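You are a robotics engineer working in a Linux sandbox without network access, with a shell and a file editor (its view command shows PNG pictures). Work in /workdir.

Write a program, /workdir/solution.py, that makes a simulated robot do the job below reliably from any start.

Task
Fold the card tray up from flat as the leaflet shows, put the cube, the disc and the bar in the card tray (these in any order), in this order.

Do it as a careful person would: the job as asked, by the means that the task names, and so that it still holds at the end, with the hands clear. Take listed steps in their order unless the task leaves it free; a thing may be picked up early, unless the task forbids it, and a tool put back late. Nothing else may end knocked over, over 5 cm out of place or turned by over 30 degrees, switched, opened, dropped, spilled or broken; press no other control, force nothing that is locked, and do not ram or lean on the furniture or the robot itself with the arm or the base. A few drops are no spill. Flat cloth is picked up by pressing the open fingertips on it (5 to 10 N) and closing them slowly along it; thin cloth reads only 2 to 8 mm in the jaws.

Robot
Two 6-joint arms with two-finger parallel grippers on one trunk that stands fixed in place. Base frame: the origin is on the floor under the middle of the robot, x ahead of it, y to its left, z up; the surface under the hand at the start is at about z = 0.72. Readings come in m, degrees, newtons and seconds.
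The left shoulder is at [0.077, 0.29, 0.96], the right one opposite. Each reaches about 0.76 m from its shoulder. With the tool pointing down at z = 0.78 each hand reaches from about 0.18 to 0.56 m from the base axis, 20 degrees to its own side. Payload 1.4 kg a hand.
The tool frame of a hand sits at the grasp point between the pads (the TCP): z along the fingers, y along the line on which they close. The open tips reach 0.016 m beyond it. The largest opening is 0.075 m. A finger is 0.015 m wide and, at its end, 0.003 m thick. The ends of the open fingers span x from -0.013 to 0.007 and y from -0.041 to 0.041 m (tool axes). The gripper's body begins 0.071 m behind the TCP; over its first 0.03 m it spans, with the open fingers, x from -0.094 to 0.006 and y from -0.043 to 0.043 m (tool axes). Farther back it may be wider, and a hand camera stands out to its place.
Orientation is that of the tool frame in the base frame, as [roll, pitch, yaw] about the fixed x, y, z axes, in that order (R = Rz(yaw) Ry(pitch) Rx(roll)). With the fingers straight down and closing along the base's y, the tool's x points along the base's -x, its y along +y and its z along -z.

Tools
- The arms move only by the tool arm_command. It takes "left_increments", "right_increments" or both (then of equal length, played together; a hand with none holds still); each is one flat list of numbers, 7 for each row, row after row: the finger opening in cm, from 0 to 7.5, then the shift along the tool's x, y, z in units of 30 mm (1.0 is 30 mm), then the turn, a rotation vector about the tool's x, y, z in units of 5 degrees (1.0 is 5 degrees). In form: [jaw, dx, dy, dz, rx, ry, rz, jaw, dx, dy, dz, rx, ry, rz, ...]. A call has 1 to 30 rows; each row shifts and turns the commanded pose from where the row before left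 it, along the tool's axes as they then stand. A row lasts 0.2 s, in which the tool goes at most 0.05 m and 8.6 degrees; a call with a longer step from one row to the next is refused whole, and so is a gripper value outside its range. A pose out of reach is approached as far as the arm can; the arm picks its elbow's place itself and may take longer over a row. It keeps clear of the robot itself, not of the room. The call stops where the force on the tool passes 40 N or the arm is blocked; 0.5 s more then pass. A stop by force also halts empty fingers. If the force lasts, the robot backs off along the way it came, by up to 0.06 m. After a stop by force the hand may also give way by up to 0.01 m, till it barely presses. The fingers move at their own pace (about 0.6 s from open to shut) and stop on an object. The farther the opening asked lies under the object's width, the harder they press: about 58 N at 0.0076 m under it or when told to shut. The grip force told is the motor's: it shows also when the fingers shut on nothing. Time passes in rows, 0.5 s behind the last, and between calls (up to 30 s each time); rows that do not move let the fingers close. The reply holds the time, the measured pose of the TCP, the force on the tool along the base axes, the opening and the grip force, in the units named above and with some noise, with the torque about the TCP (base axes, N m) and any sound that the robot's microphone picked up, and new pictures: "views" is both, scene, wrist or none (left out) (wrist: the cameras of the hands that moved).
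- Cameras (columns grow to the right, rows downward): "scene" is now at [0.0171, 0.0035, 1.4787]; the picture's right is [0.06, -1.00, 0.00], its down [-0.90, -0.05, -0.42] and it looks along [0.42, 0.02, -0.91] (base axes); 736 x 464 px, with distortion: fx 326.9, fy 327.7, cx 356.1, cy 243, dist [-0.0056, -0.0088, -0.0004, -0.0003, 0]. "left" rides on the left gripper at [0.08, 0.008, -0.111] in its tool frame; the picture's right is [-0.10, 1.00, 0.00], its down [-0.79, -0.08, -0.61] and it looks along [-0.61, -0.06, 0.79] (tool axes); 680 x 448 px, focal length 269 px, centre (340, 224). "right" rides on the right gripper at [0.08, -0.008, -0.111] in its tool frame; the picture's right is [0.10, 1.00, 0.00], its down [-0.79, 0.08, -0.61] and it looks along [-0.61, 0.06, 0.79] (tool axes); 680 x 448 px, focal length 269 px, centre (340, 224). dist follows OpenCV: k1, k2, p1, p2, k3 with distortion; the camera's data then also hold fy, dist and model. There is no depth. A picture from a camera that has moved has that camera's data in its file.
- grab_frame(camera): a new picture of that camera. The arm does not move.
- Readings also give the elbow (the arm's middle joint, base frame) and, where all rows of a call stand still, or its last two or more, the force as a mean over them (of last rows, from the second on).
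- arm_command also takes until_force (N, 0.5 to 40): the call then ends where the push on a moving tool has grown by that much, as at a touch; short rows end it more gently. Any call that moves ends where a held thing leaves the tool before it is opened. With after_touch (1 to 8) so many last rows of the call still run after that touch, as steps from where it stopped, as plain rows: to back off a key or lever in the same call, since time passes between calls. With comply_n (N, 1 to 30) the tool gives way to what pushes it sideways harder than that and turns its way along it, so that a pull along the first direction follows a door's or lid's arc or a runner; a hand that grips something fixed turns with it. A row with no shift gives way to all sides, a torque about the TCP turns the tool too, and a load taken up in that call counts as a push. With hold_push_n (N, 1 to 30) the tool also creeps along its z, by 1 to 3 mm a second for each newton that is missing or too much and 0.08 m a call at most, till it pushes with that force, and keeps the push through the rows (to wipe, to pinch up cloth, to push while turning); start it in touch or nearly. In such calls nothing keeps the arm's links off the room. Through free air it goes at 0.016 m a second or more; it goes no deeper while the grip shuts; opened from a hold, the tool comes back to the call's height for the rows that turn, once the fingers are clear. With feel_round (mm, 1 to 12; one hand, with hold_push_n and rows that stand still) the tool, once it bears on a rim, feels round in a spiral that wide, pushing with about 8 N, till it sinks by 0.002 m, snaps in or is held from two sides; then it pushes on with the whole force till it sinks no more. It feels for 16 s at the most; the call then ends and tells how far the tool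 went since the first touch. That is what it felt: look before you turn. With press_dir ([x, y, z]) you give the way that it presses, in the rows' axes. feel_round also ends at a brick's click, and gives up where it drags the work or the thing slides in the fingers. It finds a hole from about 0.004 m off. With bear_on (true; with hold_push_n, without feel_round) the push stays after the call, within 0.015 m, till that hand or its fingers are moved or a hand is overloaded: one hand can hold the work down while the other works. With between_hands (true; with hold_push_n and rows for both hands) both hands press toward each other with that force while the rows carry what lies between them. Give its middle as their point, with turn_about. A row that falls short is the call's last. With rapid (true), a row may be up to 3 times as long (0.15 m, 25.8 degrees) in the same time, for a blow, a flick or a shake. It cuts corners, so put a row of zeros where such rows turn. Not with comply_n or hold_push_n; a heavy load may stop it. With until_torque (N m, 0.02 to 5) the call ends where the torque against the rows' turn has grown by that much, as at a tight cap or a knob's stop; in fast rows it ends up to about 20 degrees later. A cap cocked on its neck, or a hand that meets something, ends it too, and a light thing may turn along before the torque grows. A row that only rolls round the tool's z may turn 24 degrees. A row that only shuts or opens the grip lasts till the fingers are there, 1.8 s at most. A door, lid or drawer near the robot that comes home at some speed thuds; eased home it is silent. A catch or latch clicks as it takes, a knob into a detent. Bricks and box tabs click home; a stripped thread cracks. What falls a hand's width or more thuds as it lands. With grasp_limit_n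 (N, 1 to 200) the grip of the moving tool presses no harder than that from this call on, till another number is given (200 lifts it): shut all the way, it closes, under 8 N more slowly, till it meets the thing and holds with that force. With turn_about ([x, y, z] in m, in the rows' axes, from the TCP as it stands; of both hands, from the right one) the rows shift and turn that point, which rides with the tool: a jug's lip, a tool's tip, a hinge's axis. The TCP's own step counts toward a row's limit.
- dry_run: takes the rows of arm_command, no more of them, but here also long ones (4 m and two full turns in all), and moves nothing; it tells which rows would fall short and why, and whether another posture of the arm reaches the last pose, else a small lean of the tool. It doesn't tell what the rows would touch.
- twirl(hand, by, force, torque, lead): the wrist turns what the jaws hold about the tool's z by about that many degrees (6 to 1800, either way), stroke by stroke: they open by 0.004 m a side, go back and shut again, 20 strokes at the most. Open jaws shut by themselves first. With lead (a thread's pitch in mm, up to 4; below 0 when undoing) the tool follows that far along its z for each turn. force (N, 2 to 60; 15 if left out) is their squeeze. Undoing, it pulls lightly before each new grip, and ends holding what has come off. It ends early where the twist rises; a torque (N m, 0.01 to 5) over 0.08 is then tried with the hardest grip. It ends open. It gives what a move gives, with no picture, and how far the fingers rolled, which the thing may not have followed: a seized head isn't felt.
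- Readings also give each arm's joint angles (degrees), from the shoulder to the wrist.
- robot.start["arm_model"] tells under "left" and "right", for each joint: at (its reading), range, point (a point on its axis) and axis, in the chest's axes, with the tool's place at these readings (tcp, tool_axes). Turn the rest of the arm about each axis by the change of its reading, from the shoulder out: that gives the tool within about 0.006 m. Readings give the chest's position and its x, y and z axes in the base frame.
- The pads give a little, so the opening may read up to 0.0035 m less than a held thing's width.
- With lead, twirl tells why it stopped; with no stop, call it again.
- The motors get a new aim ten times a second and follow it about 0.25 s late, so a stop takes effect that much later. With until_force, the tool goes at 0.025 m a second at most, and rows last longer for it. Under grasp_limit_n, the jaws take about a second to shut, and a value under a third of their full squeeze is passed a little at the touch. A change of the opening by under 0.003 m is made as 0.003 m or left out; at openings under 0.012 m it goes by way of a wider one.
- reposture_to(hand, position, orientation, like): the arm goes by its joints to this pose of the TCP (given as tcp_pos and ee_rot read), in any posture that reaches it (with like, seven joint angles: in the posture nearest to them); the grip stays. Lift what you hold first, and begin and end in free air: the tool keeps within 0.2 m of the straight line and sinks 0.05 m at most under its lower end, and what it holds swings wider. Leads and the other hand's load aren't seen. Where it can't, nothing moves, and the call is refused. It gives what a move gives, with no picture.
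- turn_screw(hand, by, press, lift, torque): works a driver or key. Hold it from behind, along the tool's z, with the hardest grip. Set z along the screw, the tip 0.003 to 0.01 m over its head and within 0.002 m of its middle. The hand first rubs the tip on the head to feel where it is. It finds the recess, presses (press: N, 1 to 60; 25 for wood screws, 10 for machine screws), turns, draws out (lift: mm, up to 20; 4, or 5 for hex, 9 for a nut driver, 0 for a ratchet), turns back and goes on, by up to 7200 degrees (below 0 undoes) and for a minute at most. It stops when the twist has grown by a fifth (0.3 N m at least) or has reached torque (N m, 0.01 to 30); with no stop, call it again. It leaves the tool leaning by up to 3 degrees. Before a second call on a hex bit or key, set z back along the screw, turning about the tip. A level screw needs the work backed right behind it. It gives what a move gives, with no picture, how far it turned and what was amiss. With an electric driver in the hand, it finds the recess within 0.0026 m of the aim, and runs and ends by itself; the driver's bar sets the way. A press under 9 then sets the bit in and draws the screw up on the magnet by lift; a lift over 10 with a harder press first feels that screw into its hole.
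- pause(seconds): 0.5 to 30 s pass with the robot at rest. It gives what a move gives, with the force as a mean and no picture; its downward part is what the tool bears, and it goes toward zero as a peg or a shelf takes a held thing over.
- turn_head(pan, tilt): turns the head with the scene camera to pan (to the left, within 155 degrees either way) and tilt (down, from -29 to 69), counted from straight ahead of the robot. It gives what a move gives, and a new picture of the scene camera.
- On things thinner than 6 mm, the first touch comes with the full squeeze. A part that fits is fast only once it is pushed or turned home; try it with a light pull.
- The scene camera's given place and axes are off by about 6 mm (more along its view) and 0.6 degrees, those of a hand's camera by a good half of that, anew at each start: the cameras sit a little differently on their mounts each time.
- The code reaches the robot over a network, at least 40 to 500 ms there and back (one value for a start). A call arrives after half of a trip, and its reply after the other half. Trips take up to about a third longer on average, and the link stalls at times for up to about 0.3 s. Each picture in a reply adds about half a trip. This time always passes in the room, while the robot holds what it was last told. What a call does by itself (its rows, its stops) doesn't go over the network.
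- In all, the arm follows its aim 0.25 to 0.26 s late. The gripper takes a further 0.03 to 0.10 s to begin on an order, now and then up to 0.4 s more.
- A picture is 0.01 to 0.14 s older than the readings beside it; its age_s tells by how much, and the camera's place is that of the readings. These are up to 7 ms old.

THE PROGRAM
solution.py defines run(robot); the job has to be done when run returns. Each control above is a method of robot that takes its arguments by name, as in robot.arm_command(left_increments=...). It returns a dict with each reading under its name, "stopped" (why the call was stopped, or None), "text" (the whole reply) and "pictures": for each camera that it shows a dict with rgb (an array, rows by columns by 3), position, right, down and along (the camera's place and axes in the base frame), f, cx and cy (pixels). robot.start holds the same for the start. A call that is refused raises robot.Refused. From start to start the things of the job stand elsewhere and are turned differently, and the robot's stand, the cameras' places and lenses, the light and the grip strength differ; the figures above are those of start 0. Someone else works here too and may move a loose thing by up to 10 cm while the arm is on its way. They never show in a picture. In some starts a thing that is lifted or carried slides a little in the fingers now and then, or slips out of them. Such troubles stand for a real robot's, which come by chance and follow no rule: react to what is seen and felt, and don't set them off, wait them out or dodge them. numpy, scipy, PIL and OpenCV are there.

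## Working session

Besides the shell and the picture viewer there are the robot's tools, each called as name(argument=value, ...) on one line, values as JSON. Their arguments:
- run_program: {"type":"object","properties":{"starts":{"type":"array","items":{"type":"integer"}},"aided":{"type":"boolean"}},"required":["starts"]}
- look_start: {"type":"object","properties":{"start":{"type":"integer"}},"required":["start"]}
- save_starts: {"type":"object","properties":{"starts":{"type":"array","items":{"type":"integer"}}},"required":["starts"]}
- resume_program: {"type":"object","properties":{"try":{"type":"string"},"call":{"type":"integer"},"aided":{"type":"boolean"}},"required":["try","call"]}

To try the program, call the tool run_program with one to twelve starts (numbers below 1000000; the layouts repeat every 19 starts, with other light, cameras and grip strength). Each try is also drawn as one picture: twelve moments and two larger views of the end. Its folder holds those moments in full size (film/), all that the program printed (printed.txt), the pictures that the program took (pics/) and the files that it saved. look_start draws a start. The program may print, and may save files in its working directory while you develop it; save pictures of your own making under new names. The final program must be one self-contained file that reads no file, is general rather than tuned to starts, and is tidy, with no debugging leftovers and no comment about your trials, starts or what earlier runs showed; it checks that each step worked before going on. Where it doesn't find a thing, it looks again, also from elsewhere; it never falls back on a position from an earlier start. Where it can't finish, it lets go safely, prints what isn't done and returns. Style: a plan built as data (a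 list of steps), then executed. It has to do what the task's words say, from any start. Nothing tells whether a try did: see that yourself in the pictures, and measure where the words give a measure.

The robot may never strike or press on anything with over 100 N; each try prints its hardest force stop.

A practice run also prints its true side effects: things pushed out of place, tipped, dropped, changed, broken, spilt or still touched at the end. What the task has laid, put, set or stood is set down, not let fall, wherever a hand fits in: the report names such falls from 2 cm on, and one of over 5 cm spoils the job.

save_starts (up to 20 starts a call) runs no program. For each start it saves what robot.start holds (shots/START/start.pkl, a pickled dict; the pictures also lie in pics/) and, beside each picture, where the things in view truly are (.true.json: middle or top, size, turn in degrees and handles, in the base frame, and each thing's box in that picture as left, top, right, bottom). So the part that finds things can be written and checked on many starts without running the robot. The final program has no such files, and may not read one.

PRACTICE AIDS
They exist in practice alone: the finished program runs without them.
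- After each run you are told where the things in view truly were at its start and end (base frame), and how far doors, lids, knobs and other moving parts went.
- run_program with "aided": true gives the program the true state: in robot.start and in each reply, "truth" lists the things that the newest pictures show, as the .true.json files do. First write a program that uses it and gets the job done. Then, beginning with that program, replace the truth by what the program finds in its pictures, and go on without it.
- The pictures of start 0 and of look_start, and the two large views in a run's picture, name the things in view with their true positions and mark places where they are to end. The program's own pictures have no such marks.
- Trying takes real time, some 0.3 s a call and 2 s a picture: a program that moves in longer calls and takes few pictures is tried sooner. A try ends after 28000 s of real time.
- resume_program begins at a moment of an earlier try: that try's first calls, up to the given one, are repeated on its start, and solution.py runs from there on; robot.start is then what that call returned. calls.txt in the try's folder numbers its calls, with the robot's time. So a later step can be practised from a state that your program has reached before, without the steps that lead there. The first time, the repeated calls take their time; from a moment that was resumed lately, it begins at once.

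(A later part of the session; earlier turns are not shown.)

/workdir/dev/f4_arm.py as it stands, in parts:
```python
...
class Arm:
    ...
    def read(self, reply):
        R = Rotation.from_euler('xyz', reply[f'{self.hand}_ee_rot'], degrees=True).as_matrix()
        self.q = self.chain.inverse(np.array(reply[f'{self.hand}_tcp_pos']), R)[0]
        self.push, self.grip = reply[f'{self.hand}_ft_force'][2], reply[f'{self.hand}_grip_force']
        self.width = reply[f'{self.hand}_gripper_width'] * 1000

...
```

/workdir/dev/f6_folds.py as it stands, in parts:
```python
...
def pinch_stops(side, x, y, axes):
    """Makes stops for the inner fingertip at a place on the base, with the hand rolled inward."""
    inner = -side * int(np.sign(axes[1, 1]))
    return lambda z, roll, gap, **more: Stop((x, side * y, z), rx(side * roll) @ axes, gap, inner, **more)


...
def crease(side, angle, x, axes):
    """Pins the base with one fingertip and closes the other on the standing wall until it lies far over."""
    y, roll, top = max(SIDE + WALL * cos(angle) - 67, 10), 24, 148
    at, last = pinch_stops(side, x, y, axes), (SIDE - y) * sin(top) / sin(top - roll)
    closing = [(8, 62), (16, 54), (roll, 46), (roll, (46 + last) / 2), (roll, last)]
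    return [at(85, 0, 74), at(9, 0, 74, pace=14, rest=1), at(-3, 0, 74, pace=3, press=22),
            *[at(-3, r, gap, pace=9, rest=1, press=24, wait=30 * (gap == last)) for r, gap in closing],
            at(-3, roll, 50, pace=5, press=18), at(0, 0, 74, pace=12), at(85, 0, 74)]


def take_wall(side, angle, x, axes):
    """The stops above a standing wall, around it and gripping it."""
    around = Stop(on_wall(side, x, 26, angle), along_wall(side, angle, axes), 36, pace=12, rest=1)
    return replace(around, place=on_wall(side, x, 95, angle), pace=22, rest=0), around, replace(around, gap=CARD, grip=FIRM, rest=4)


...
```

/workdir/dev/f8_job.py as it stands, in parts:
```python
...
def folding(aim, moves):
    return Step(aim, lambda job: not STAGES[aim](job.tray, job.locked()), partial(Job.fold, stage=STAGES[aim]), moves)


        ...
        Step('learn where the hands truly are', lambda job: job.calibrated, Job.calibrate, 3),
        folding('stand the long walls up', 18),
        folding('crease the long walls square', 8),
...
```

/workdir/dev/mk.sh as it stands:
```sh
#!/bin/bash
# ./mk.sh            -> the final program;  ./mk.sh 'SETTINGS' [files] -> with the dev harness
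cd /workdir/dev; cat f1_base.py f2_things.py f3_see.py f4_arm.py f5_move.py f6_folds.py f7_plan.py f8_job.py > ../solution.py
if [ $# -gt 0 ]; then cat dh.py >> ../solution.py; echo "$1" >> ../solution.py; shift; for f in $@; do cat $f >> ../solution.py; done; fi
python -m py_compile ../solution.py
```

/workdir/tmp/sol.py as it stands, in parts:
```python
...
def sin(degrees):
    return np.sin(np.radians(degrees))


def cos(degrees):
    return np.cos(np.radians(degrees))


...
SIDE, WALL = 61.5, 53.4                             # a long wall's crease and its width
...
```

```bash
cd /workdir/dev; cat f3_see.py f4_arm.py
```

```text
# ---------------------------------------------------------------------------------------------------- seeing

class View:
    """A picture with its camera. In its hue, grey is 0, the table is near -1 and the card near +1.

    The camera's colour cast is judged from the hues of all its pictures so far, which are counted in tally.
    """

    def __init__(self, picture, tally):
        self.pos = np.array(picture['position'], float)
        self.R = Rotation.from_matrix(np.array([picture[k] for k in ('right', 'down', 'along')]).T).as_matrix()
        self.f = np.array([picture['f'], picture.get('fy', picture['f'])])
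        self.c = np.array([picture['cx'], picture['cy']]) - 0.5
        self.dist, self.zoom = picture.get('dist'), self.f[0] * 0.005 / (self.pos[2] - TABLE)     # pixels for 5 mm
        smooth = cv2.GaussianBlur(picture['rgb'].astype(np.float32), (0, 0), 0.7)
        self.light = smooth.mean(2)
        hue = (smooth[..., 0] - smooth[..., 2]) / (smooth[..., 0] + smooth[..., 2] + 8)
        tally += np.convolve(np.histogram(hue[self.light > 40], len(tally), (-0.505, 0.505))[0], [1, 2, 3, 2, 1], 'same')
        cast = max(range(-10, 16), key=lambda k: tally[29 + k] * (tally[72 + k] + 100)) / 100
        self.hue = (hue - cast) / 0.215
        self.open = np.ones(hue.shape, np.float32)

    def project(self, points, pos=None, R=None):
        d = (points - (self.pos if pos is None else pos)) @ (self.R if R is None else R)
        z = np.maximum(d[..., 2], 0.02)
        x, y = d[..., 0] / z, d[..., 1] / z
        if self.dist is not None:
            k1, k2, p1, p2, k3 = self.dist
            r = np.minimum(x * x + y * y, 3.0)
            g = 1 + r * (k1 + r * (k2 + r * k3))
            x, y = x * g + 2 * p1 * x * y + p2 * (r + 2 * x * x), y * g + p1 * (r + 2 * y * y) + 2 * p2 * x * y
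        return np.stack([x, y], -1) * self.f + self.c

    @staticmethod
    def at(image, uv):
        return map_coordinates(image, [uv[..., 1], uv[..., 0]], order=1)

    def from_above(self, image, xs, ys, height=0.0):
        points = grid(xs, ys, [TABLE + height])
        return self.at(image, self.project(points)).reshape(len(xs), len(ys))

    def hide(self, centres, radii):
        """Leaves out what these balls cover."""
        depths = (centres - self.pos) @ self.R[:, 2]
        for uv, radius, depth in zip(self.project(centres), radii, depths):
            if depth > radius + 0.03:
                cv2.circle(self.open, tuple(int(k) for k in uv), int(1.1 * self.f[0] * radius / depth), 0, -1)

    def outline(self, thing, points=None):
        """The thing's silhouette, and for each of its solids the corners that bound it."""
        uv = self.project(thing.points() if points is None else points).astype(np.float32)
        mask, hulls = np.zeros(self.hue.shape, np.uint8), []
        for solid in thing.solids():
            hulls.append(solid[cv2.convexHull(uv[solid], returnPoints=False)[:, 0]])
            cv2.fillConvexPoly(mask, (uv[hulls[-1]] * 16).astype(np.int32), 1, shift=4)
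        return mask, hulls

    def card(self):
        return np.clip((self.hue - 0.2) / 0.7, -1, 1) * self.open

    def paper(self):
        white = self.light > 1.35 * np.median(self.light[self.hue < -0.6])
        return np.where(self.hue > 0.5, 0.2, np.where(white & (self.hue > -0.5), 1, -0.7)).astype(np.float32) * self.open

    def part(self, kind):
        """Evidence of a black or a light grey part."""
        small = cv2.resize(self.light, None, fx=1 / self.zoom, fy=1 / self.zoom, interpolation=cv2.INTER_AREA).astype(np.uint8)
        shade = self.light / (cv2.resize(cv2.medianBlur(small, 31), self.light.shape[::-1]) + 1.0)
        grey, black = (0.55 - np.abs(self.hue)) / 0.3, np.minimum(0.72 - shade, 0.6 - self.hue) / 0.15
        evidence = np.maximum(black, np.minimum(grey, (1 - shade) / 0.15)) if kind.black else np.minimum(grey, -black)
        return np.clip(evidence, -1, 1).astype(np.float32) * self.open

    def without(self, boxes):
        """A mask of what these boxes leave free."""
        mask = np.ones(self.hue.shape, np.uint8)
        for box in boxes:
            uv = self.project(box.centre + cuboid(*box.half + 0.003) @ box.axes.T)
            cv2.fillConvexPoly(mask, cv2.convexHull(uv.astype(np.int32)), 0)
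        return mask


def table_top(view):
    """The part of the table top that the view shows, as a convex hull."""
    xs, ys = np.arange(0.1, 1.0, 0.005), np.arange(-0.7, 0.5, 0.005)
    hue = view.from_above(view.hue * view.open, xs, ys)
    coloured = cv2.morphologyEx((np.abs(hue) > 0.55).astype(np.uint8), cv2.MORPH_CLOSE, np.ones((3, 3)))
    labels = cv2.connectedComponents(cv2.morphologyEx(coloured, cv2.MORPH_OPEN, np.ones((5, 5))))[1]
    blue = (hue < -0.55) & (labels > 0)
    if blue.sum() < 1000:
        raise Trouble('the table is not in view')
    return Table(grid(xs, ys)[(blue & (labels == np.bincount(labels[blue]).argmax())).ravel()])


def covered(evidence, thing):
    """How much evidence the thing's silhouette covers, over pairs of a view and an image of evidence."""
    points, total = thing.points(), 0.0
    for view, image in evidence:
        mask = view.outline(thing, points)[0]
        total += cv2.mean(image, mask)[0] * cv2.countNonZero(mask)
    return total


def climb(evidence, thing, creases=(), sizes=(16, 8, 4, 2, 1)):
    """Shifts, turns and bends a thing in ever smaller steps while its silhouette covers more evidence."""
    best, lever = covered(evidence, thing), norm(thing.corners()[:, :2]).max()
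    for size in sizes:
        for _ in range(12):
            before = best
            steps = [(step * size, None) for step in (*thing.frame.R.T[:2] / 1000, UP * 70 / lever)] + [(0, c) for c in creases]
            for (shift, crease), sign in product(steps, SIGNS):
                trial = thing.changed(sign * shift, crease and {crease: thing.angles[crease] + sign * 1.5 * size})
                score = covered(evidence, trial)
                if score > best:
                    best, thing = score, trial
            if best == before:
                break
    return thing


def search(view, image, thing, span, yaws):
    """Slides the thing's silhouette, seen from above, over the evidence.

    Gives the thing at its best place and its score there: 1 if it covers evidence alone and has none around it.
    """
    extent, (x0, y0, _) = thing.corners(), thing.frame.pose
    cell, half, height = norm(extent).max() / 40000 + 0.001, 52, extent[:, 2].mean() / 1000
    steps, near = (np.arange(-n, n + 1) * cell for n in (half + round(span / cell), half))
    evidence, found = view.from_above(image, x0 + steps, y0 + steps, height), []
    for yaw in yaws:
        turned = thing.changed(UP * yaw)
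        shape = view.from_above(view.outline(turned)[0].astype(np.float32), x0 + near, y0 + near, height)
        rim = cv2.dilate(shape, np.ones((7, 7))) - shape
        template = 0.7 * shape / (shape.sum() + 1) - 0.3 * rim / (rim.sum() + 1)
        _, score, _, (j, i) = cv2.minMaxLoc(cv2.matchTemplate(evidence, template, cv2.TM_CCORR))
        found.append((turned.changed((steps[i + half], steps[j + half], 0)), score))
    return max(found, key=lambda pair: pair[1])


def locate(view, image, thing, span, yaws):
    """Searches, searches again from the place found, which changes the perspective, and climbs."""
    thing, score = search(view, image, search(view, image, thing, span, yaws)[0], 0.03, (-4, 0, 4))
    return climb([(view, image)], thing, sizes=(8, 4, 2, 1)), score


def trace(view, tray, reach):
    """Finds the card's edge in a picture near its expected silhouette.

    Gives the weights of the tray's corners for each point of the edge, where each point was seen, the edge's normal
    there, and the number of points that should have been seen.
    """
    points = tray.points()
    (mask, hulls), corners = view.outline(tray), view.project(points)
    weights, normals, one = [], [], np.eye(len(points))
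    for hull in hulls:
        for a, b in zip(hull, np.roll(hull, -1)):
            count = int(norm(points[b] - points[a]) / 0.007)
            share = ((np.arange(count) + 1) / (count + 1))[:, None]
            weights.append(one[a] * (1 - share) + one[b] * share)
            normals.append(np.tile(unit(corners[b] - corners[a])[::-1] * (1, -1), (count, 1)))
    weights, normals = np.concatenate(weights), np.concatenate(normals)
    uv = view.project(weights @ points)
    free = np.all([(view.at(mask.astype(np.float32), uv + k * normals) < 0.1) & (view.at(view.open, uv + k * normals) > 0.9)
                   for k in (2, 4, 6)], 0)
    weights, normals, uv = weights[free], normals[free], uv[free]
    s = np.arange(-reach - 3, reach + 3.1, 0.5)
    hue = view.at(view.hue, uv[:, None] + s[None, :, None] * normals[:, None])
    inner, outer, step, s = hue[:, :-12], hue[:, 12:], hue[:, 4:-8] - hue[:, 8:-4], s[6:-6]
    score = step * ((inner > 0.6) & (outer < 0.3)) * (1 - 0.5 * (s / (reach + 1)) ** 2)
    i, k = np.arange(len(uv)), score.argmax(1)
    near = np.clip(k[:, None] + np.arange(-3, 4), 0, len(s) - 1)
    slope = np.maximum(step[i[:, None], near], 1e-3) ** 2
    shift = (slope * s[near]).sum(1) / slope.sum(1)
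    found = score[i, k] > 0.35
    return weights[found], (uv + shift[:, None] * normals)[found], normals[found], len(uv)


def refine(views, tray, spreads, reaches=(8, 5, 3, 3)):
    """Fits the tray's place and creases to its edges; gives it with the share of its edge that was seen in place."""
    guess, x = tray, np.zeros(3 + len(spreads))

    def posed(x):
        bent = {crease: guess.angles[crease] + k * spread for k, (crease, spread) in zip(x[3:], spreads.items())}
        return guess.changed(x[:3] * (0.02, 0.02, 8), bent)

    def misses(x):
        points = posed(x).points()
        return np.concatenate([((view.project(weights @ points) - seen) * normals).sum(1)
                               for view, (weights, seen, normals, _) in zip(views, traces)] + [2 * x])

    for reach in reaches:
        traces = [trace(view, posed(x), reach) for view in views]
        x = least_squares(misses, x, loss='soft_l1', f_scale=max(0.6, reach / 5), diff_step=None, max_nfev=8).x
    return posed(x), (np.abs(misses(x)[:-len(x)]) < 2).sum() / max(40, sum(t[3] for t in traces))


def fit_tray(views, guesses, spreads, span, yaws):
    """The tray that fits the views best, starting from several guesses at its creases; the last view shows it whole."""
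    evidence = [(view, view.card()) for view in views]
    found = [climb(evidence, search(*evidence[-1], guess, span, yaws)[0], sizes=(4, 2)) for guess in guesses]
    loose = [crease for crease, spread in spreads.items() if spread > 10]
    return refine(views, climb(evidence, max(found, key=partial(covered, evidence)), loose, (4, 2, 1)), spreads)


def fingertip(light, guess):
    """Where the dark point of a finger lies in a picture, within some pixels of a guess."""
    zoom, half = 4, 26
    u0, v0 = np.round(guess).astype(int) - half
    patch = cv2.resize(light[v0:v0 + 2 * half, u0:u0 + 2 * half], None, fx=zoom, fy=zoom, interpolation=cv2.INTER_CUBIC)
    dark, bright = np.percentile(patch, 4), np.percentile(patch, 60)
    for _ in range(2):
        labels, boxes = cv2.connectedComponentsWithStats((patch < (dark + bright) / 2).astype(np.uint8))[1:3]
        rising = [k for k in range(1, len(boxes)) if boxes[k, 1] + boxes[k, 3] == len(patch) and boxes[k, 1] > 0]
        if not rising or bright < 1.25 * dark:
            return None
        finger = labels == max(rising, key=lambda k: boxes[k, 4])
        top = finger.any(1).argmax()
        rows, point = finger[top + 4 * zoom:top + 10 * zoom], slice(top + 20 * zoom)
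        if not len(rows) or not 3 * zoom < rows.sum(1).mean() < 16 * zoom:
            return None
        grown, shrunk = (f(finger.astype(np.uint8), np.ones((5 * zoom, 5 * zoom))) > 0 for f in (cv2.dilate, cv2.erode))
        dark = np.median(patch[point][shrunk[point]]) if shrunk[point].any() else dark
        bright = np.median(patch[~grown])
    u = np.nonzero(finger[top + 2 * zoom:top + 6 * zoom])[1].mean()
    return np.array([u0 + (u + 0.5) / zoom - 0.5, v0 + top / zoom - 0.5])


# ---------------------------------------------------------------------------------------------------- the arms

OPEN = 75.0
TIP = np.array([0.005, 0.0, 0.016])                 # between the points of the fingers, in tool axes
PLATE = Box(np.array([0.0, 0.0, 0.825]), np.eye(3), np.array([0.158, 0.5, 0.033]))      # the robot's own shelf
# Balls (x, y, z, radius) that cover the left hand, in tool axes: the finger on its +y side, shut, and its body.
FINGER = np.array([(0.001, 0.003, 0.011, 0.004), (-0.005, 0.006, -0.004, 0.009), (-0.015, 0.008, -0.025, 0.016),
                   (-0.027, 0.008, -0.046, 0.022)])
BODY = np.array([(0.087, 0.008, -0.122, 0.019), (0.045, 0, -0.125, 0.014), (-0.044, 0, -0.09, 0.04),
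                 (-0.044, 0, -0.13, 0.04), (-0.044, 0, -0.18, 0.04),
                 *[(x, y, -0.066, 0.012) for x in (-0.005, -0.045, -0.085) for y in (-0.053, 0.053)]])
WRIST = np.array([(0, 0, -0.071, 0.05), (-0.067, 0, 0, 0.038)])
RADII = np.concatenate([FINGER[:, 3], FINGER[:, 3], BODY[:, 3], WRIST[:, 3], [0.045] * 3])
FINGERS = 2 * len(FINGER)
SWING = {'left': (-90, 4), 'right': (-45, 90)}      # the arms stay in front of the robot
PARKED = {'left': np.array([-10.0, -22, 122, 68, 90, 0]), 'right': np.array([-25.0, -22, 122, 68, 90, 0])}


class Chain:
    """The six joints of an arm, sized from the model that the robot gives. Takes one pose or arrays of them."""
    USED = [0, 1, 3, 4, 5, 6]

    def __init__(self, start, hand):
        model, chest = start['arm_model'][hand], UP * round(start['chest position'][2], 3)
        sense = np.array([np.sign(model['axis'][0][2]), 1, 1, 1, 1, 1])
        q = np.array(model['at'])[self.USED] * sense
        self.range = np.sort(np.array(model['range'])[self.USED] * sense[:, None])
        self.range[0] = SWING[hand]
        points = np.array(model['point'])[self.USED] + chest
        self.foot = np.array([*points[0, :2], points[1, 2]])
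        shoulder, elbow, wrist, centre = (points[1:5] - self.foot) @ rz(q[0])
        self.out, self.upper, self.fore = shoulder[0], norm(elbow - shoulder), norm(wrist - elbow)
        self.bend = atan2(*(wrist - elbow)[::2]) - q[1] - q[2]
        self.drop, self.hand = (centre - wrist) @ ry(q[1:4].sum())[:, 2], np.zeros(3)
        self.hand = np.array(model['tool_axes']) @ (model['tcp'] + chest - self.forward(q)[0])

    def forward(self, q):
        """The TCP, the tool's axes, the places of shoulder, elbow, wrist and wrist centre, and the wrist's axes."""
        q = np.moveaxis(q, -1, 0)
        swing = rz(q[0])
        places = [self.foot + self.out * swing[..., 0]]
        for length, angle in ((self.upper, q[1]), (self.fore, q[1] + q[2] + self.bend), (self.drop, q[1:4].sum(0))):
            link = swing @ ry(angle)
            places.append(places[-1] + length * link[..., 2])
        R = link @ rx(q[4] - 90) @ rz(q[5])
        return places[-1] + R @ self.hand, R, np.stack(places, -2), link

    def inverse(self, p, R):
        """The joint angles for a pose, and a measure of the reach that is left (below 0: out of reach)."""
        centre = p - R @ self.hand - self.foot
        swing = atan2(centre[..., 1], centre[..., 0])
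        M = rz(-swing) @ R
        pitch = atan2(M[..., 0, 2], M[..., 2, 2]) % 360
        r = norm(centre[..., :2]) - self.out - self.drop * sin(pitch)
        z = centre[..., 2] - self.drop * cos(pitch)
        stretch = (r * r + z * z - self.upper ** 2 - self.fore ** 2) / (2 * self.upper * self.fore)
        elbow = np.degrees(np.arccos(np.clip(stretch, -1, 1)))
        lift = atan2(r, z) - atan2(self.fore * sin(elbow), self.upper + self.fore * cos(elbow))
        q = np.stack([swing, lift, elbow - self.bend, pitch - lift - elbow + self.bend,
                      np.degrees(np.arccos(np.clip(M[..., 1, 2], -1, 1))), atan2(M[..., 1, 0], M[..., 1, 1])], -1)
        return q, (1 - stretch) * 120

    def sag_torques(self, q):
        """What the arm's weight puts on its second to fifth joint."""
        _, R, places, link = self.forward(q)
        centres = np.concatenate([(places[..., 1:, :] + places[..., :-1, :]) / 2,
                                  places[..., 3:, :] + 0.11 * R[..., None, :, 2]], -2)
        borne = np.triu(np.ones((4, 4))) * (15, 10, 8, 7)
        levers = borne @ centres - borne.sum(1)[:, None] * places
        axes = link.swapaxes(-1, -2)[..., [1, 1, 1, 0], :]
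        return axes[..., 1] * levers[..., 0] - axes[..., 0] * levers[..., 1]


class Arm:
    """Turns an arm's readings into true poses, and true poses into aims.

    Its errors are the joints' offsets, the shift and tilt of its foot, the sag of four joints, and the shift and turn of
    its camera.
    """
    USUAL = np.concatenate([np.zeros(11), [0.04, 0.08, 0.5, 0.5], np.zeros(6)])
    SPREAD = np.array([1.5] * 3 + [2.5] * 3 + [0.005] * 3 + [0.8] * 2 + [0.04, 0.08, 0.4, 0.5] + [0.004] * 3 + [0.35] * 3)

    def __init__(self, start, hand):
        self.hand, self.chain, self.errors = hand, Chain(start, hand), self.USUAL
        self.body = BODY[:, :3] * (1, 1 if hand == 'left' else -1, 1)
        self.read(start)
        self.aim, self.jaw, self.tally = self.q, min(self.width, OPEN), np.zeros(101)
        self.lens = self.view(start['pictures'][hand]).mount

    def read(self, reply):
        R = Rotation.from_euler('xyz', reply[f'{self.hand}_ee_rot'], degrees=True).as_matrix()
        self.q = self.chain.inverse(np.array(reply[f'{self.hand}_tcp_pos']), R)[0]
        self.push, self.grip = reply[f'{self.hand}_ft_force'][2], reply[f'{self.hand}_grip_force']
        self.width = reply[f'{self.hand}_gripper_width'] * 1000

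    def joint_errors(self, errors, torques):
        return errors[:6] + (errors[11:15] * torques) @ np.eye(6)[1:5]

    def true(self, q, errors=None, torques=None):
        """What the chain gives, where it truly is at these joint readings."""
        errors = self.errors if errors is None else errors
        bent = self.joint_errors(errors, self.chain.sag_torques(q) if torques is None else torques)
        p, R, places, link = self.chain.forward(q + bent)
        tilt, foot = rot([*errors[9:11], 0]), self.chain.foot
        return (p - foot) @ tilt.T + foot + errors[6:9], tilt @ R, (places - foot) @ tilt.T + foot + errors[6:9], tilt @ link

    def solve(self, p, R):
        """The joint aims for true poses of the TCP, and the degrees that they have to spare."""
        tilt, foot = rot([*self.errors[9:11], 0]), self.chain.foot
        q, spare = self.chain.inverse((p - foot - self.errors[6:9]) @ tilt + foot, tilt.T @ R)
        q = q - self.joint_errors(self.errors, self.chain.sag_torques(q))
        return q, np.minimum(spare, self.spare(q))

    def spare(self, q):
        return np.minimum(q - self.chain.range[:, 0], self.chain.range[:, 1] - q).min(-1)

    def tip(self, q):
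        p, R = self.true(q)[:2]
        return p + R @ TIP, R

    def balls(self, q, jaw):
        """The centres of the balls that cover hand and forearm."""
        p, R, places, link = self.true(q)
        finger = FINGER[:, :3] + np.multiply.outer(jaw, [(0, 0.0005, 0)])
        hand = [p[..., None, :] + part @ R.swapaxes(-1, -2) for part in (finger, finger * (1, -1, 1), self.body)]
        wrist = places[..., 3:, :] + WRIST[:, :3] @ link.swapaxes(-1, -2)
        forearm = np.array([(3, 0), (2, 1), (1, 2)]) / 3 @ places[..., 1:3, :]
        return np.concatenate([*hand, wrist, forearm], -2)

    def room(self, q, jaw, boxes, others=None):
        """How many mm the arm keeps from the table (but for its fingers), from boxes and from the other arm's balls."""
        balls = self.balls(q, jaw)
        gaps = [(balls[..., FINGERS:, 2] - RADII[FINGERS:]).min(-1) - TABLE + 0.004, (PLATE.distance(balls) - RADII).min(-1) - 0.01]
        gaps += [(box.distance(balls) - RADII).min(-1) for box in boxes]
        if others is not None:
            gaps.append((norm(balls[..., None, :] - others[..., None, :, :]) - RADII - RADII[:, None]).min((-1, -2)) - 0.012)
        return np.min(gaps, 0) * 1000

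    def view(self, picture):
        """A view of the hand's camera, from where that camera truly is."""
        view, (p, R) = View(picture, self.tally), self.chain.forward(self.q)[:2]
        view.q, view.torques, view.width = self.q, self.chain.sag_torques(self.q), self.width
        view.mount = R.T @ (view.pos - p), R.T @ view.R
        view.pos, view.R = self.camera(view, self.errors)
        return view

    @staticmethod
    def mount(view, errors):
        return view.mount[0] + errors[15:18], rot(errors[18:21]) @ view.mount[1]

    def camera(self, view, errors):
        p, R = self.true(view.q, errors, view.torques)[:2]
        pos, axes = self.mount(view, errors)
        return p + R @ pos, R @ axes

    def fingertips(self, view, errors):
        """Where the hand's camera should see the points of the fingers."""
        return view.project(np.array([TIP + (0, side * (view.width / 2000 + 0.0025), 0) for side in SIGNS]), *self.mount(view, errors))


class Head:
    """The scene camera. Its errors are a shift and a turn."""
    USUAL, SPREAD = np.zeros(6), np.array([0.005, 0.005, 0.008, 0.5, 0.5, 0.5])

    def __init__(self):
        self.errors, self.tally = self.USUAL, np.zeros(101)

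    def view(self, picture):
        view = View(picture, self.tally)
        view.mount = view.pos, view.R
        view.pos, view.R = self.camera(view, self.errors)
        return view

    @staticmethod
    def camera(view, errors):
        return view.mount[0] + errors[:3], rot(errors[3:]) @ view.mount[1]


def calibrate(edges, tips, tray):
    """Fits the errors of arms and head, and the blank's place, to edges (carrier, view, trace) and fingertips (arm, view, pixels).

    Gives the blank and how many pixels the edges of each view still miss it by.
    """
    carriers = list(dict.fromkeys(carrier for carrier, _, _ in edges))
    ends = np.cumsum([3] + [len(carrier.USUAL) for carrier in carriers])

    def unpack(x):
        shift, *parts = np.split(x, ends[:-1])
        return {c: c.USUAL + c.SPREAD * part for c, part in zip(carriers, parts)}, tray.changed(shift * (0.02, 0.02, 2))

    def edge_misses(errors, moved):
        points = moved.points()
        return [((view.project(weights @ points, *carrier.camera(view, errors[carrier])) - seen) * normals).sum(1)
                for carrier, view, (weights, seen, normals, _) in edges]

    def misses(x):
        errors, moved = unpack(x)
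        fingers = [5 * (arm.fingertips(view, errors[arm]) - seen).ravel() for arm, view, seen in tips if arm in errors]
        return np.concatenate([5 * m / (1 + m * m / 4) ** 0.25 / len(m) ** 0.5 for m in edge_misses(errors, moved)] + fingers + [x])

    errors, moved = unpack(least_squares(misses, np.zeros(ends[-1]), method='lm', max_nfev=14 * ends[-1], ftol=1e-4).x)
    for carrier in carriers:
        carrier.errors = errors[carrier]
    return moved, np.array([np.median(np.abs(m)) for m in edge_misses(errors, moved)])
```

```bash
cd /workdir/dev; cat lg.py; cat e21.py; python lg.py 066 257 280
```

```text
"""dev: python lg.py RUN a b  -> readings of calls a..b in the tray frame of the last state before a"""
import sys,pickle,glob,re,numpy as np
exec(''.join(open(f'/workdir/dev/{f}.py').read() for f in 'f1_base f2_things f3_see f4_arm'.split()))
np.set_printoptions(precision=1,suppress=True,linewidth=200)
run=glob.glob(f'/workdir/runs/{sys.argv[1]}*')[0]; a,b=int(sys.argv[2]),int(sys.argv[3])
if len(sys.argv)>4: sf='/workdir/runs/'+sys.argv[4]
else:
    k=max([n for f in glob.glob(run+'/state_*.pkl') if (n:=int(re.findall(r'state_(\d+)',f)[0]))<a],default=None)
    sf=f'{run}/state_{k}.pkl' if k is not None else '/workdir/runs/'+open(run+'/resumed.txt').read()
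d=pickle.load(open(sf,'rb')); arms={}
for h,v in zip(HANDS,d['arms']): arms[h]=Arm(d['start'],h); arms[h].__dict__.update(v)
F=Frame(d['tray'][0])
def ang(R):
    R=F.R.T@R@np.diag([-1,1,-1]); h,t,r=Rotation.from_matrix(R).as_euler('ZYX',degrees=True); return f'h{h:.0f} t{-t:.0f} r{r:.0f}'
for n,name,kw,o in pickle.load(open(run+'/log.pkl','rb')):
    if not a<=n<=b or 'left_tcp_pos' not in o: continue
    hs=[h for h in HANDS if f'{h}_increments' in kw] or (hs if name=='pause' else [])
    for h in hs:
        arm=arms[h]; arm.read(o); p,R=arm.tip(arm.q); rows=np.reshape(kw.get(f'{h}_increments',[0]*7),(-1,7))
        T=' '.join(f"{''.join(w[0] for w in t['name'].split()[2:])}={t['now']:.0f}" for t in o.get('truth',[]) if abs(t.get('now',0))>2) if o.get('pictures') else ''
        print(n,h[0],len(rows) if name!='pause' else 'P',f'tip {F.local(p)} {ang(R)} F {F.R.T@o[h+"_ft_force"]} jaw {rows[-1,0]*10:.0f}/{arm.width:.1f} g{o[h+"_grip_force"]:.0f}',T,o['stopped'] or '')
def creep(x, side, plan, xt=10, head=180, tilt=15):
    h = x.h; T = x.T
    for top, dwell in plan:
        th = angle(x, WN[side])
        W = lambda a, r: T(xt, side * (61.5 + r * np.cos(np.radians(a))), 1.5 + r * np.sin(np.radians(a)))
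        Rw = lambda a: x.f.R @ rx(side * (a - 90)) @ tool(head, tilt)
        h.move({'right': [dict(p=W(th, 70), R=Rw(th), jaw=.036), dict(p=W(th, 24), step=.012), dict(jaw=0, rows=4)] + [dict(p=W(a, 22), R=Rw(a), step=.01) for a in np.linspace(th, top, 12)] + [dict(rest=2)]}, views='wrist', grasp_limit_n=200); m = angle(x, WN[side]), angle(x, 'left ' + WN[side][:-4] + 'ear'), x.f.R.T @ h.arms['right'].force
        for _ in range(dwell // 30): h.call('pause', seconds=30)
        h.move({'right': [dict(p=W(a, 23), R=Rw(a), step=.01) for a in np.arange(top, 84, -6)] + [dict(jaw=.04, rows=4), dict(p=W(85, 70))]}, views='wrist')
        print(top, dwell, m, '->', angle(x, WN[side])); retruth(x)
257 r 12 tip [ 1.5 49.  84.9] h-179 t5 r0 F [4.1 0.2 0.6] jaw 74/74.8 g0 bw=71 fw=74 
259 r 11 tip [-0.6 48.1  0.3] h-180 t5 r1 F [ 3.2  1.4 12. ] jaw 74/74.8 g0 bw=71 fw=74 
260 r 2 tip [ 0.1 47.8 -0.8] h-180 t5 r1 F [ 1.7  3.8 21.5] jaw 74/74.5 g0 bw=71 fw=74 
261 r 4 tip [-0.4 41.3  3.7] h-179 t4 r-7 F [ 1.1  3.6 20.8] jaw 62/61.8 g0 bw=85 fw=74 
262 r 1 tip [-0.1 41.1  3.5] h-179 t4 r-7 F [ 0.6  2.3 24.2] jaw 62/61.5 g0 bw=85 fw=74 
263 r 4 tip [-0.4 37.1  7.1] h-178 t4 r-15 F [-3.  -1.3 22.3] jaw 54/54.2 g0 bw=100 fw=74 
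264 r 4 tip [-1.2 33.9  9.8] h-177 t4 r-24 F [-1.1 -2.4 17.9] jaw 46/46.4 g2 bw=116 fw=74 
265 r 1 tip [-0.8 34.2  9.3] h-177 t3 r-24 F [-0.2 -3.2 24.1] jaw 46/46.4 g1 bw=116 fw=74 
266 r 2 tip [-0.8 34.6  8.3] h-177 t4 r-25 F [ 0.6 -2.8 23.6] jaw 39/40.0 g3 bw=121 fw=73 
267 r 2 tip [-0.6 34.7  7.3] h-177 t3 r-26 F [ 0.4  0.6 19. ] jaw 32/32.2 g3 bw=123 fw=73 
268 r 1 tip [-0.6 35.3  6.8] h-177 t3 r-26 F [-0.5 -1.8 24.4] jaw 32/32.2 g2 bw=123 fw=73 
269 r P tip [-0.2 35.8  6.8] h-176 t3 r-26 F [-1.4 -2.3 22.9] jaw 0/32.2 g2  
270 r 2 tip [ 1.2 44.4 10.5] h-176 t3 r-27 F [-3.2 -6.1 22.3] jaw 50/49.3 g0 bw=101 fw=73 
271 r 1 tip [ 0.2 44.  11.1] h-177 t3 r-27 F [-2.7 -5.4 20.5] jaw 50/49.3 g0 bw=100 fw=73 
272 r 11 tip [-7.8 47.9 82.2] h179 t6 r0 F [-0.1 -0.2 -2.8] jaw 74/74.2 g0 bw=72 fw=73 
273 r 11 tip [ 49.4  11.4 139.4] h-121 t-9 r-20 F [ 0.  -0.9 -4.2] jaw 75/74.2 g0 bw=72 fw=73 
275 r 17 tip [172.6 258.8 236.6] h137 t13 r-0 F [-2.1 -0.7  1.6] jaw 75/74.2 g0 bw=72 
277 r 12 tip [-1.3 46.  86.4] h-179 t5 r0 F [4.7 0.8 0.4] jaw 74/74.2 g0 bw=72 fw=73 
279 r 11 tip [-2.2 44.3  0.5] h-180 t5 r0 F [1.2 1.5 9.8] jaw 74/74.2 g0 bw=72 fw=73 
280 r 2 tip [-1.3 43.7 -0.8] h-180 t5 r1 F [ 2.1  4.8 22.6] jaw 74/73.9 g0 bw=72 fw=73 
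```

```bash
cd /workdir/dev; python - <<'E'
import re
s=open('f6_folds.py').read()
old=s[s.index("    y, roll, top = max(SIDE"):s.index("def take_wall")]
new='''    y, roll, top = max(SIDE + WALL * cos(angle) - 67, 10), 38, 148
    at, last = pinch_stops(side, x, y, axes), (SIDE - y) * sin(top) / sin(top - roll) + 2
    closing = [(8, 64), (16, 57), (24, 51), (31, 46), (roll, 42), (roll, (42 + last) / 2), (roll, last)]
    return [at(85, 0, 74), at(9, 0, 74, pace=14, rest=1), at(-3, 0, 74, pace=3, press=22),
            *[at(-3, r, gap, pace=9, rest=1, press=25, wait=30 * (gap == last)) for r, gap in closing],
            at(-3, 24, 51, pace=7, press=18), at(0, 0, 74, pace=12), at(85, 0, 74)]


'''
s=s.replace(old,new); open('f6_folds.py','w').write(s)
s=open('f8_job.py').read(); s=s.replace("folding('stand the long walls up', 18)","folding('stand the long walls up', 24)"); open('f8_job.py','w').write(s)
E
./mk.sh 'RESUME="065_start0/state_256.pkl"; FIRST=3; UNTIL=99; ACTS=2; VERBOSE="wrist"'
```

```text
(no output)
```

resume_program(try="065_start0", call=256, aided=true)

```text
start 0: the program ran to its end; ended at 821 s after 56 calls; force stops 0; side effects: none; picture: runs/067_start0/film.png
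truly, at the start (base frame, m): card tray middle [0.326, -0.109, 0.721], turned -165.0 degrees; cube middle [0.438, 0.164, 0.736], turned 66.0 degrees; card tray inside top [0.327, -0.113, 0.723], turned -165.0 degrees; disc middle [0.531, 0.146, 0.73], turned 163.0 degrees; bar middle [0.557, 0.08, 0.729], turned 144.0 degrees; card tray front wall middle [0.303, -0.024, 0.721], turned to 0.0 degrees (shut 90.0, open 0.0); card tray back wall middle [0.348, -0.195, 0.721], turned to 0.0 degrees (shut 90.0, open 0.0); card tray right outer wall middle [0.205, -0.141, 0.721], turned to 0.0 degrees (shut 90.0, open 0.0); card tray left outer wall middle [0.446, -0.077, 0.721], turned to 0.0 degrees (shut 90.0, open 0.0); card tray right front ear middle [0.185, -0.057, 0.721], turned to 0.0 degrees (shut 90.0, open 0.0); card tray left front ear middle [0.421, 0.006, 0.721], turned to 0.0 degrees (shut 90.0, open 0.0); card tray right wall top middle [0.176, -0.149, 0.721], turned to 0.0 degrees (shut 90.0, open 0.0); card tray left wall top middle [0.475, -0.07, 0.721], turned to 0.0 degrees (shut 90.0, open 0.0); card tray right back ear middle [0.23, -0.225, 0.721], turned to 0.0 degrees (shut 90.0, open 0.0); card tray left back ear middle [0.466, -0.162, 0.721], turned to 0.0 degrees (shut 90.0, open 0.0); card tray right inner wall middle [0.147, -0.157, 0.721], turned to 0.0 degrees (shut 90.0, open 0.0)
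truly, at the end (base frame, m): card tray middle [0.322, -0.089, 0.721], turned -163.0 degrees; cube middle [0.438, 0.164, 0.736], turned 66.0 degrees; card tray inside top [0.323, -0.093, 0.723], turned -163.0 degrees; disc middle [0.531, 0.146, 0.73], turned 163.0 degrees; bar middle [0.557, 0.08, 0.729], turned 144.0 degrees; black hose plug middle [0.174, -0.518, 0.727], turned 45.0 degrees; black air hose middle [0.076, -0.421, 0.724]; card tray right back ear middle [0.224, -0.188, 0.746], turned to -1.0 degrees (shut 90.0, open 0.0); red hose plug middle [0.148, -0.558, 0.727], turned 45.0 degrees; red air hose middle [0.043, -0.453, 0.724]; card tray back wall middle [0.341, -0.153, 0.748], turned to 79.8 degrees (shut 90.0, open 0.0); yellow hose plug middle [0.115, -0.592, 0.727], turned 45.0 degrees; yellow air hose middle [0.01, -0.486, 0.724]; card tray right inner wall middle [0.145, -0.142, 0.722], turned to -0.0 degrees (shut 90.0, open 0.0); card tray right wall top middle [0.174, -0.133, 0.722], turned to -0.1 degrees (shut 90.0, open 0.0); card tray right outer wall middle [0.202, -0.125, 0.722], turned to 0.2 degrees (shut 90.0, open 0.0)
truly, parts that move: card tray front wall turns from 90 (shut) to 0 (open) degrees: 0 at the start, 0 to 73.6 on the way, 73 at the end; card tray back wall turns from 90 (shut) to 0 (open) degrees: 0 at the start, 0 to 134.6 on the way, 79.8 at the end; card tray right outer wall turns from 90 (shut) to 0 (open) degrees: 0 at the start, 0 to 0.2 on the way, 0.2 at the end; card tray left outer wall turns from 90 (shut) to 0 (open) degrees: 0 at the start, 0 to 0.6 on the way, 0.6 at the end; card tray right front ear turns from 90 (shut) to 0 (open) degrees: 0 at the start, 0 to 0.1 on the way, 0.1 at the end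; card tray left front ear turns from 90 (shut) to 0 (open) degrees: 0 at the start, 0 to 0.2 on the way, 0.2 at the end; card tray right wall top turns from 90 (shut) to 0 (open) degrees: 0 at the start, -0.1 to 0 on the way, -0.1 at the end; card tray left wall top turns from 90 (shut) to 0 (open) degrees: 0 at the start, -0.1 to 0 on the way, -0.1 at the end
284 t747 crease r12@258 q0.76 (0.322,-0.088,-164) err [-0.6 -0.5] 0 w+ 80/80 
312 t820 crease r12@286 q0.78 (0.322,-0.090,-163) err [-0.  -0.5] -0 
halt
```

```bash
cd /workdir/dev; python lg.py 067 259 312
```

```text
259 r 11 tip [-0.6 48.1  0.3] h-180 t5 r1 F [ 3.2  1.4 12. ] jaw 74/74.8 g0 bw=71 fw=74 
260 r 2 tip [ 0.1 47.8 -0.8] h-180 t5 r1 F [ 1.7  3.8 21.6] jaw 74/74.5 g0 bw=71 fw=74 
261 r 4 tip [-0.4 42.1  3.8] h-178 t4 r-7 F [ 0.8  3.9 20.5] jaw 64/63.5 g0 bw=83 fw=74 
262 r 1 tip [-0.2 42.   3.6] h-178 t4 r-7 F [ 0.6  2.4 24.3] jaw 64/63.5 g0 bw=83 fw=74 
263 r 4 tip [-0.4 38.7  7.3] h-178 t4 r-15 F [ 0.1 -0.  23.4] jaw 57/57.1 g0 bw=98 fw=74 
264 r 4 tip [-1.5 35.7 10.5] h-177 t3 r-24 F [ 0.5 -1.8 18.9] jaw 51/50.5 g0 bw=110 fw=74 
265 r 1 tip [-1.1 36.  10. ] h-177 t3 r-24 F [-0.3 -3.1 24.2] jaw 51/50.5 g0 bw=110 fw=74 
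266 r 4 tip [-1.3 33.4 12.5] h-176 t3 r-32 F [-0.5 -4.6 21.6] jaw 46/47.3 g0 bw=118 fw=73 
267 r 1 tip [-0.2 34.2 12. ] h-176 t3 r-32 F [ 0.1 -4.7 23.5] jaw 46/47.3 g0 bw=118 fw=73 
268 r 4 tip [-1.6 31.  13.4] h-175 t2 r-39 F [-0.6 -5.  19. ] jaw 42/40.9 g0 bw=127 fw=73 
269 r 1 tip [-0.3 31.6 12.8] h-175 t2 r-39 F [-0.7 -6.7 21.4] jaw 42/40.9 g0 bw=127 fw=73 
270 r 1 tip [ 0.2 32.3 12.4] h-175 t2 r-39 F [-0.9 -7.9 22.9] jaw 42/40.9 g0 bw=127 fw=73 
271 r 2 tip [-0.5 32.7 11.3] h-175 t2 r-40 F [-1.2 -6.7 20.3] jaw 36/34.8 g0 bw=131 fw=73 
272 r 1 tip [ 0.  33.2 10.9] h-175 t1 r-40 F [-1.  -6.2 22. ] jaw 36/34.8 g0 bw=132 fw=73 
273 r 2 tip [-0.1 35.3  9.4] h-175 t1 r-42 F [-0.1 -3.6 18.4] jaw 30/28.7 g0 bw=134 fw=73 
274 r 1 tip [ 0.  35.4  9.1] h-174 t1 r-42 F [-0.5 -4.4 21.6] jaw 30/28.7 g0 bw=134 fw=73 
275 r 1 tip [ 0.5 36.4  8.6] h-174 t1 r-42 F [-1.1 -6.  23.8] jaw 30/28.7 g0 bw=135 fw=73 
276 r P tip [ 0.8 37.2  9.1] h-174 t1 r-42 F [-0.3 -6.8 22.7] jaw 0/28.4 g0  
277 r 7 tip [ 3.8 51.1  7.7] h-175 t2 r-29 F [-4.  -7.3 31.7] jaw 51/50.5 g0 bw=103 fw=73 
278 r 1 tip [ 2.3 49.9 10.5] h-175 t2 r-29 F [ 0.1 -3.4 28.3] jaw 51/50.5 g0 bw=102 fw=73 
279 r 1 tip [ 0.8 49.3 11.8] h-175 t3 r-28 F [-3.4 -4.1 21. ] jaw 51/50.8 g0 bw=102 fw=73 
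280 r 11 tip [-5.8 50.  81.2] h180 t6 r0 F [-0.3  0.8 -2.6] jaw 74/73.7 g0 bw=80 fw=73 
281 r 11 tip [ 49.7  10.6 138.7] h-121 t-9 r-20 F [-2.2 -1.8 -2.1] jaw 75/73.7 g0 fw=73 bw=80 
283 r 17 tip [172.3 258.4 237.1] h137 t14 r0 F [-0.5  0.5  0. ] jaw 75/73.7 g0 bw=80 
285 r 12 tip [-0.5 51.8 85.9] h-179 t5 r0 F [3.3 0.7 1.2] jaw 74/73.7 g0 bw=80 fw=73 
287 r 11 tip [-2.  50.3  0.2] h-179 t5 r1 F [ 1.3  2.2 11.8] jaw 74/73.7 g0 bw=80 fw=73 
288 r 2 tip [-1.4 50.2 -0.6] h-180 t5 r1 F [-0.4  2.5 19.4] jaw 74/73.4 g0 bw=80 fw=73 
289 r 4 tip [-2.2 45.2  3.9] h-178 t4 r-7 F [ 2.2  3.  16.6] jaw 64/63.2 g0 bw=84 fw=73 
290 r 1 tip [-0.9 45.2  3.2] h-178 t4 r-7 F [-2.3  3.8 26.8] jaw 64/63.2 g0 bw=84 fw=73 
291 r 4 tip [-1.7 42.5  7.4] h-177 t4 r-16 F [-1.3  1.2 26.6] jaw 57/58.6 g0 bw=96 fw=73 
292 r 4 tip [-2.9 39.1 10.4] h-176 t4 r-24 F [ 0.2 -2.  22.5] jaw 51/51.0 g0 bw=110 fw=73 
293 r 4 tip [-2.5 35.7 12.1] h-176 t3 r-32 F [-2.6 -5.4 19.1] jaw 46/44.7 g0 bw=120 fw=73 
294 r 1 tip [-1.3 36.4 11.4] h-176 t3 r-32 F [-2.6 -5.6 21.6] jaw 46/44.7 g0 bw=120 fw=73 
295 r 1 tip [-1.1 36.6 11.1] h-176 t3 r-32 F [-0.7 -4.1 23.8] jaw 46/44.7 g0 bw=121 fw=73 
296 r 4 tip [-2.7 33.6 13.1] h-175 t2 r-39 F [ 0.8 -6.8 21.8] jaw 42/41.2 g0 bw=127 fw=73 
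297 r 1 tip [-1.8 34.3 12.8] h-175 t2 r-39 F [-0.7 -6.5 22.2] jaw 42/41.2 g0 bw=127 fw=73 
298 r 2 tip [-2.5 34.3 11.3] h-174 t2 r-40 F [-0.1 -5.8 20.8] jaw 37/35.1 g0 bw=131 fw=73 
299 r 1 tip [-1.9 34.7 11. ] h-174 t2 r-40 F [-1.  -5.2 22.3] jaw 37/35.1 g0 bw=131 fw=73 
300 r 2 tip [-1.8 35.5  9.7] h-174 t2 r-41 F [ 0.4 -3.7 18.6] jaw 31/29.9 g0 bw=134 fw=73 
301 r 1 tip [-0.5 36.6  9.3] h-174 t2 r-41 F [-2.2 -6.7 21.6] jaw 31/29.9 g0 bw=134 fw=73 
302 r 1 tip [-0.7 36.6  9.3] h-174 t2 r-42 F [-1.  -6.5 23.5] jaw 31/29.9 g0 bw=135 fw=73 
303 r P tip [-0.7 37.6  9.4] h-174 t1 r-42 F [-1.4 -6.6 21.6] jaw 0/29.9 g0  
304 r 7 tip [ 1.6 50.2  8.6] h-175 t2 r-29 F [-3.1 -6.5 30.4] jaw 51/50.5 g0 bw=104 fw=73 
305 r 1 tip [ 0.2 49.8 10.7] h-175 t3 r-28 F [-1.6 -5.  26.3] jaw 51/50.8 g0 bw=104 fw=73 
306 r 1 tip [-1.  49.  11.6] h-176 t3 r-28 F [-2.2 -3.4 21.7] jaw 51/50.8 g0 bw=103 fw=73 
307 r 1 tip [-1.5 48.7 11.9] h-176 t3 r-27 F [-2.6 -4.1 18.2] jaw 51/50.8 g0 bw=103 fw=73 
308 r 11 tip [-7.3 51.  82. ] h180 t6 r0 F [-0.3  0.6 -2. ] jaw 74/74.5 g0 bw=80 fw=73 
309 r 11 tip [ 49.5  11.6 140.1] h-121 t-9 r-20 F [-2.1 -1.9 -1.7] jaw 75/74.5 g0 fw=73 bw=80 
311 r 17 tip [171.8 259.4 237. ] h137 t13 r0 F [-2.8  1.   2.3] jaw 75/74.5 g0 bw=80 
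```

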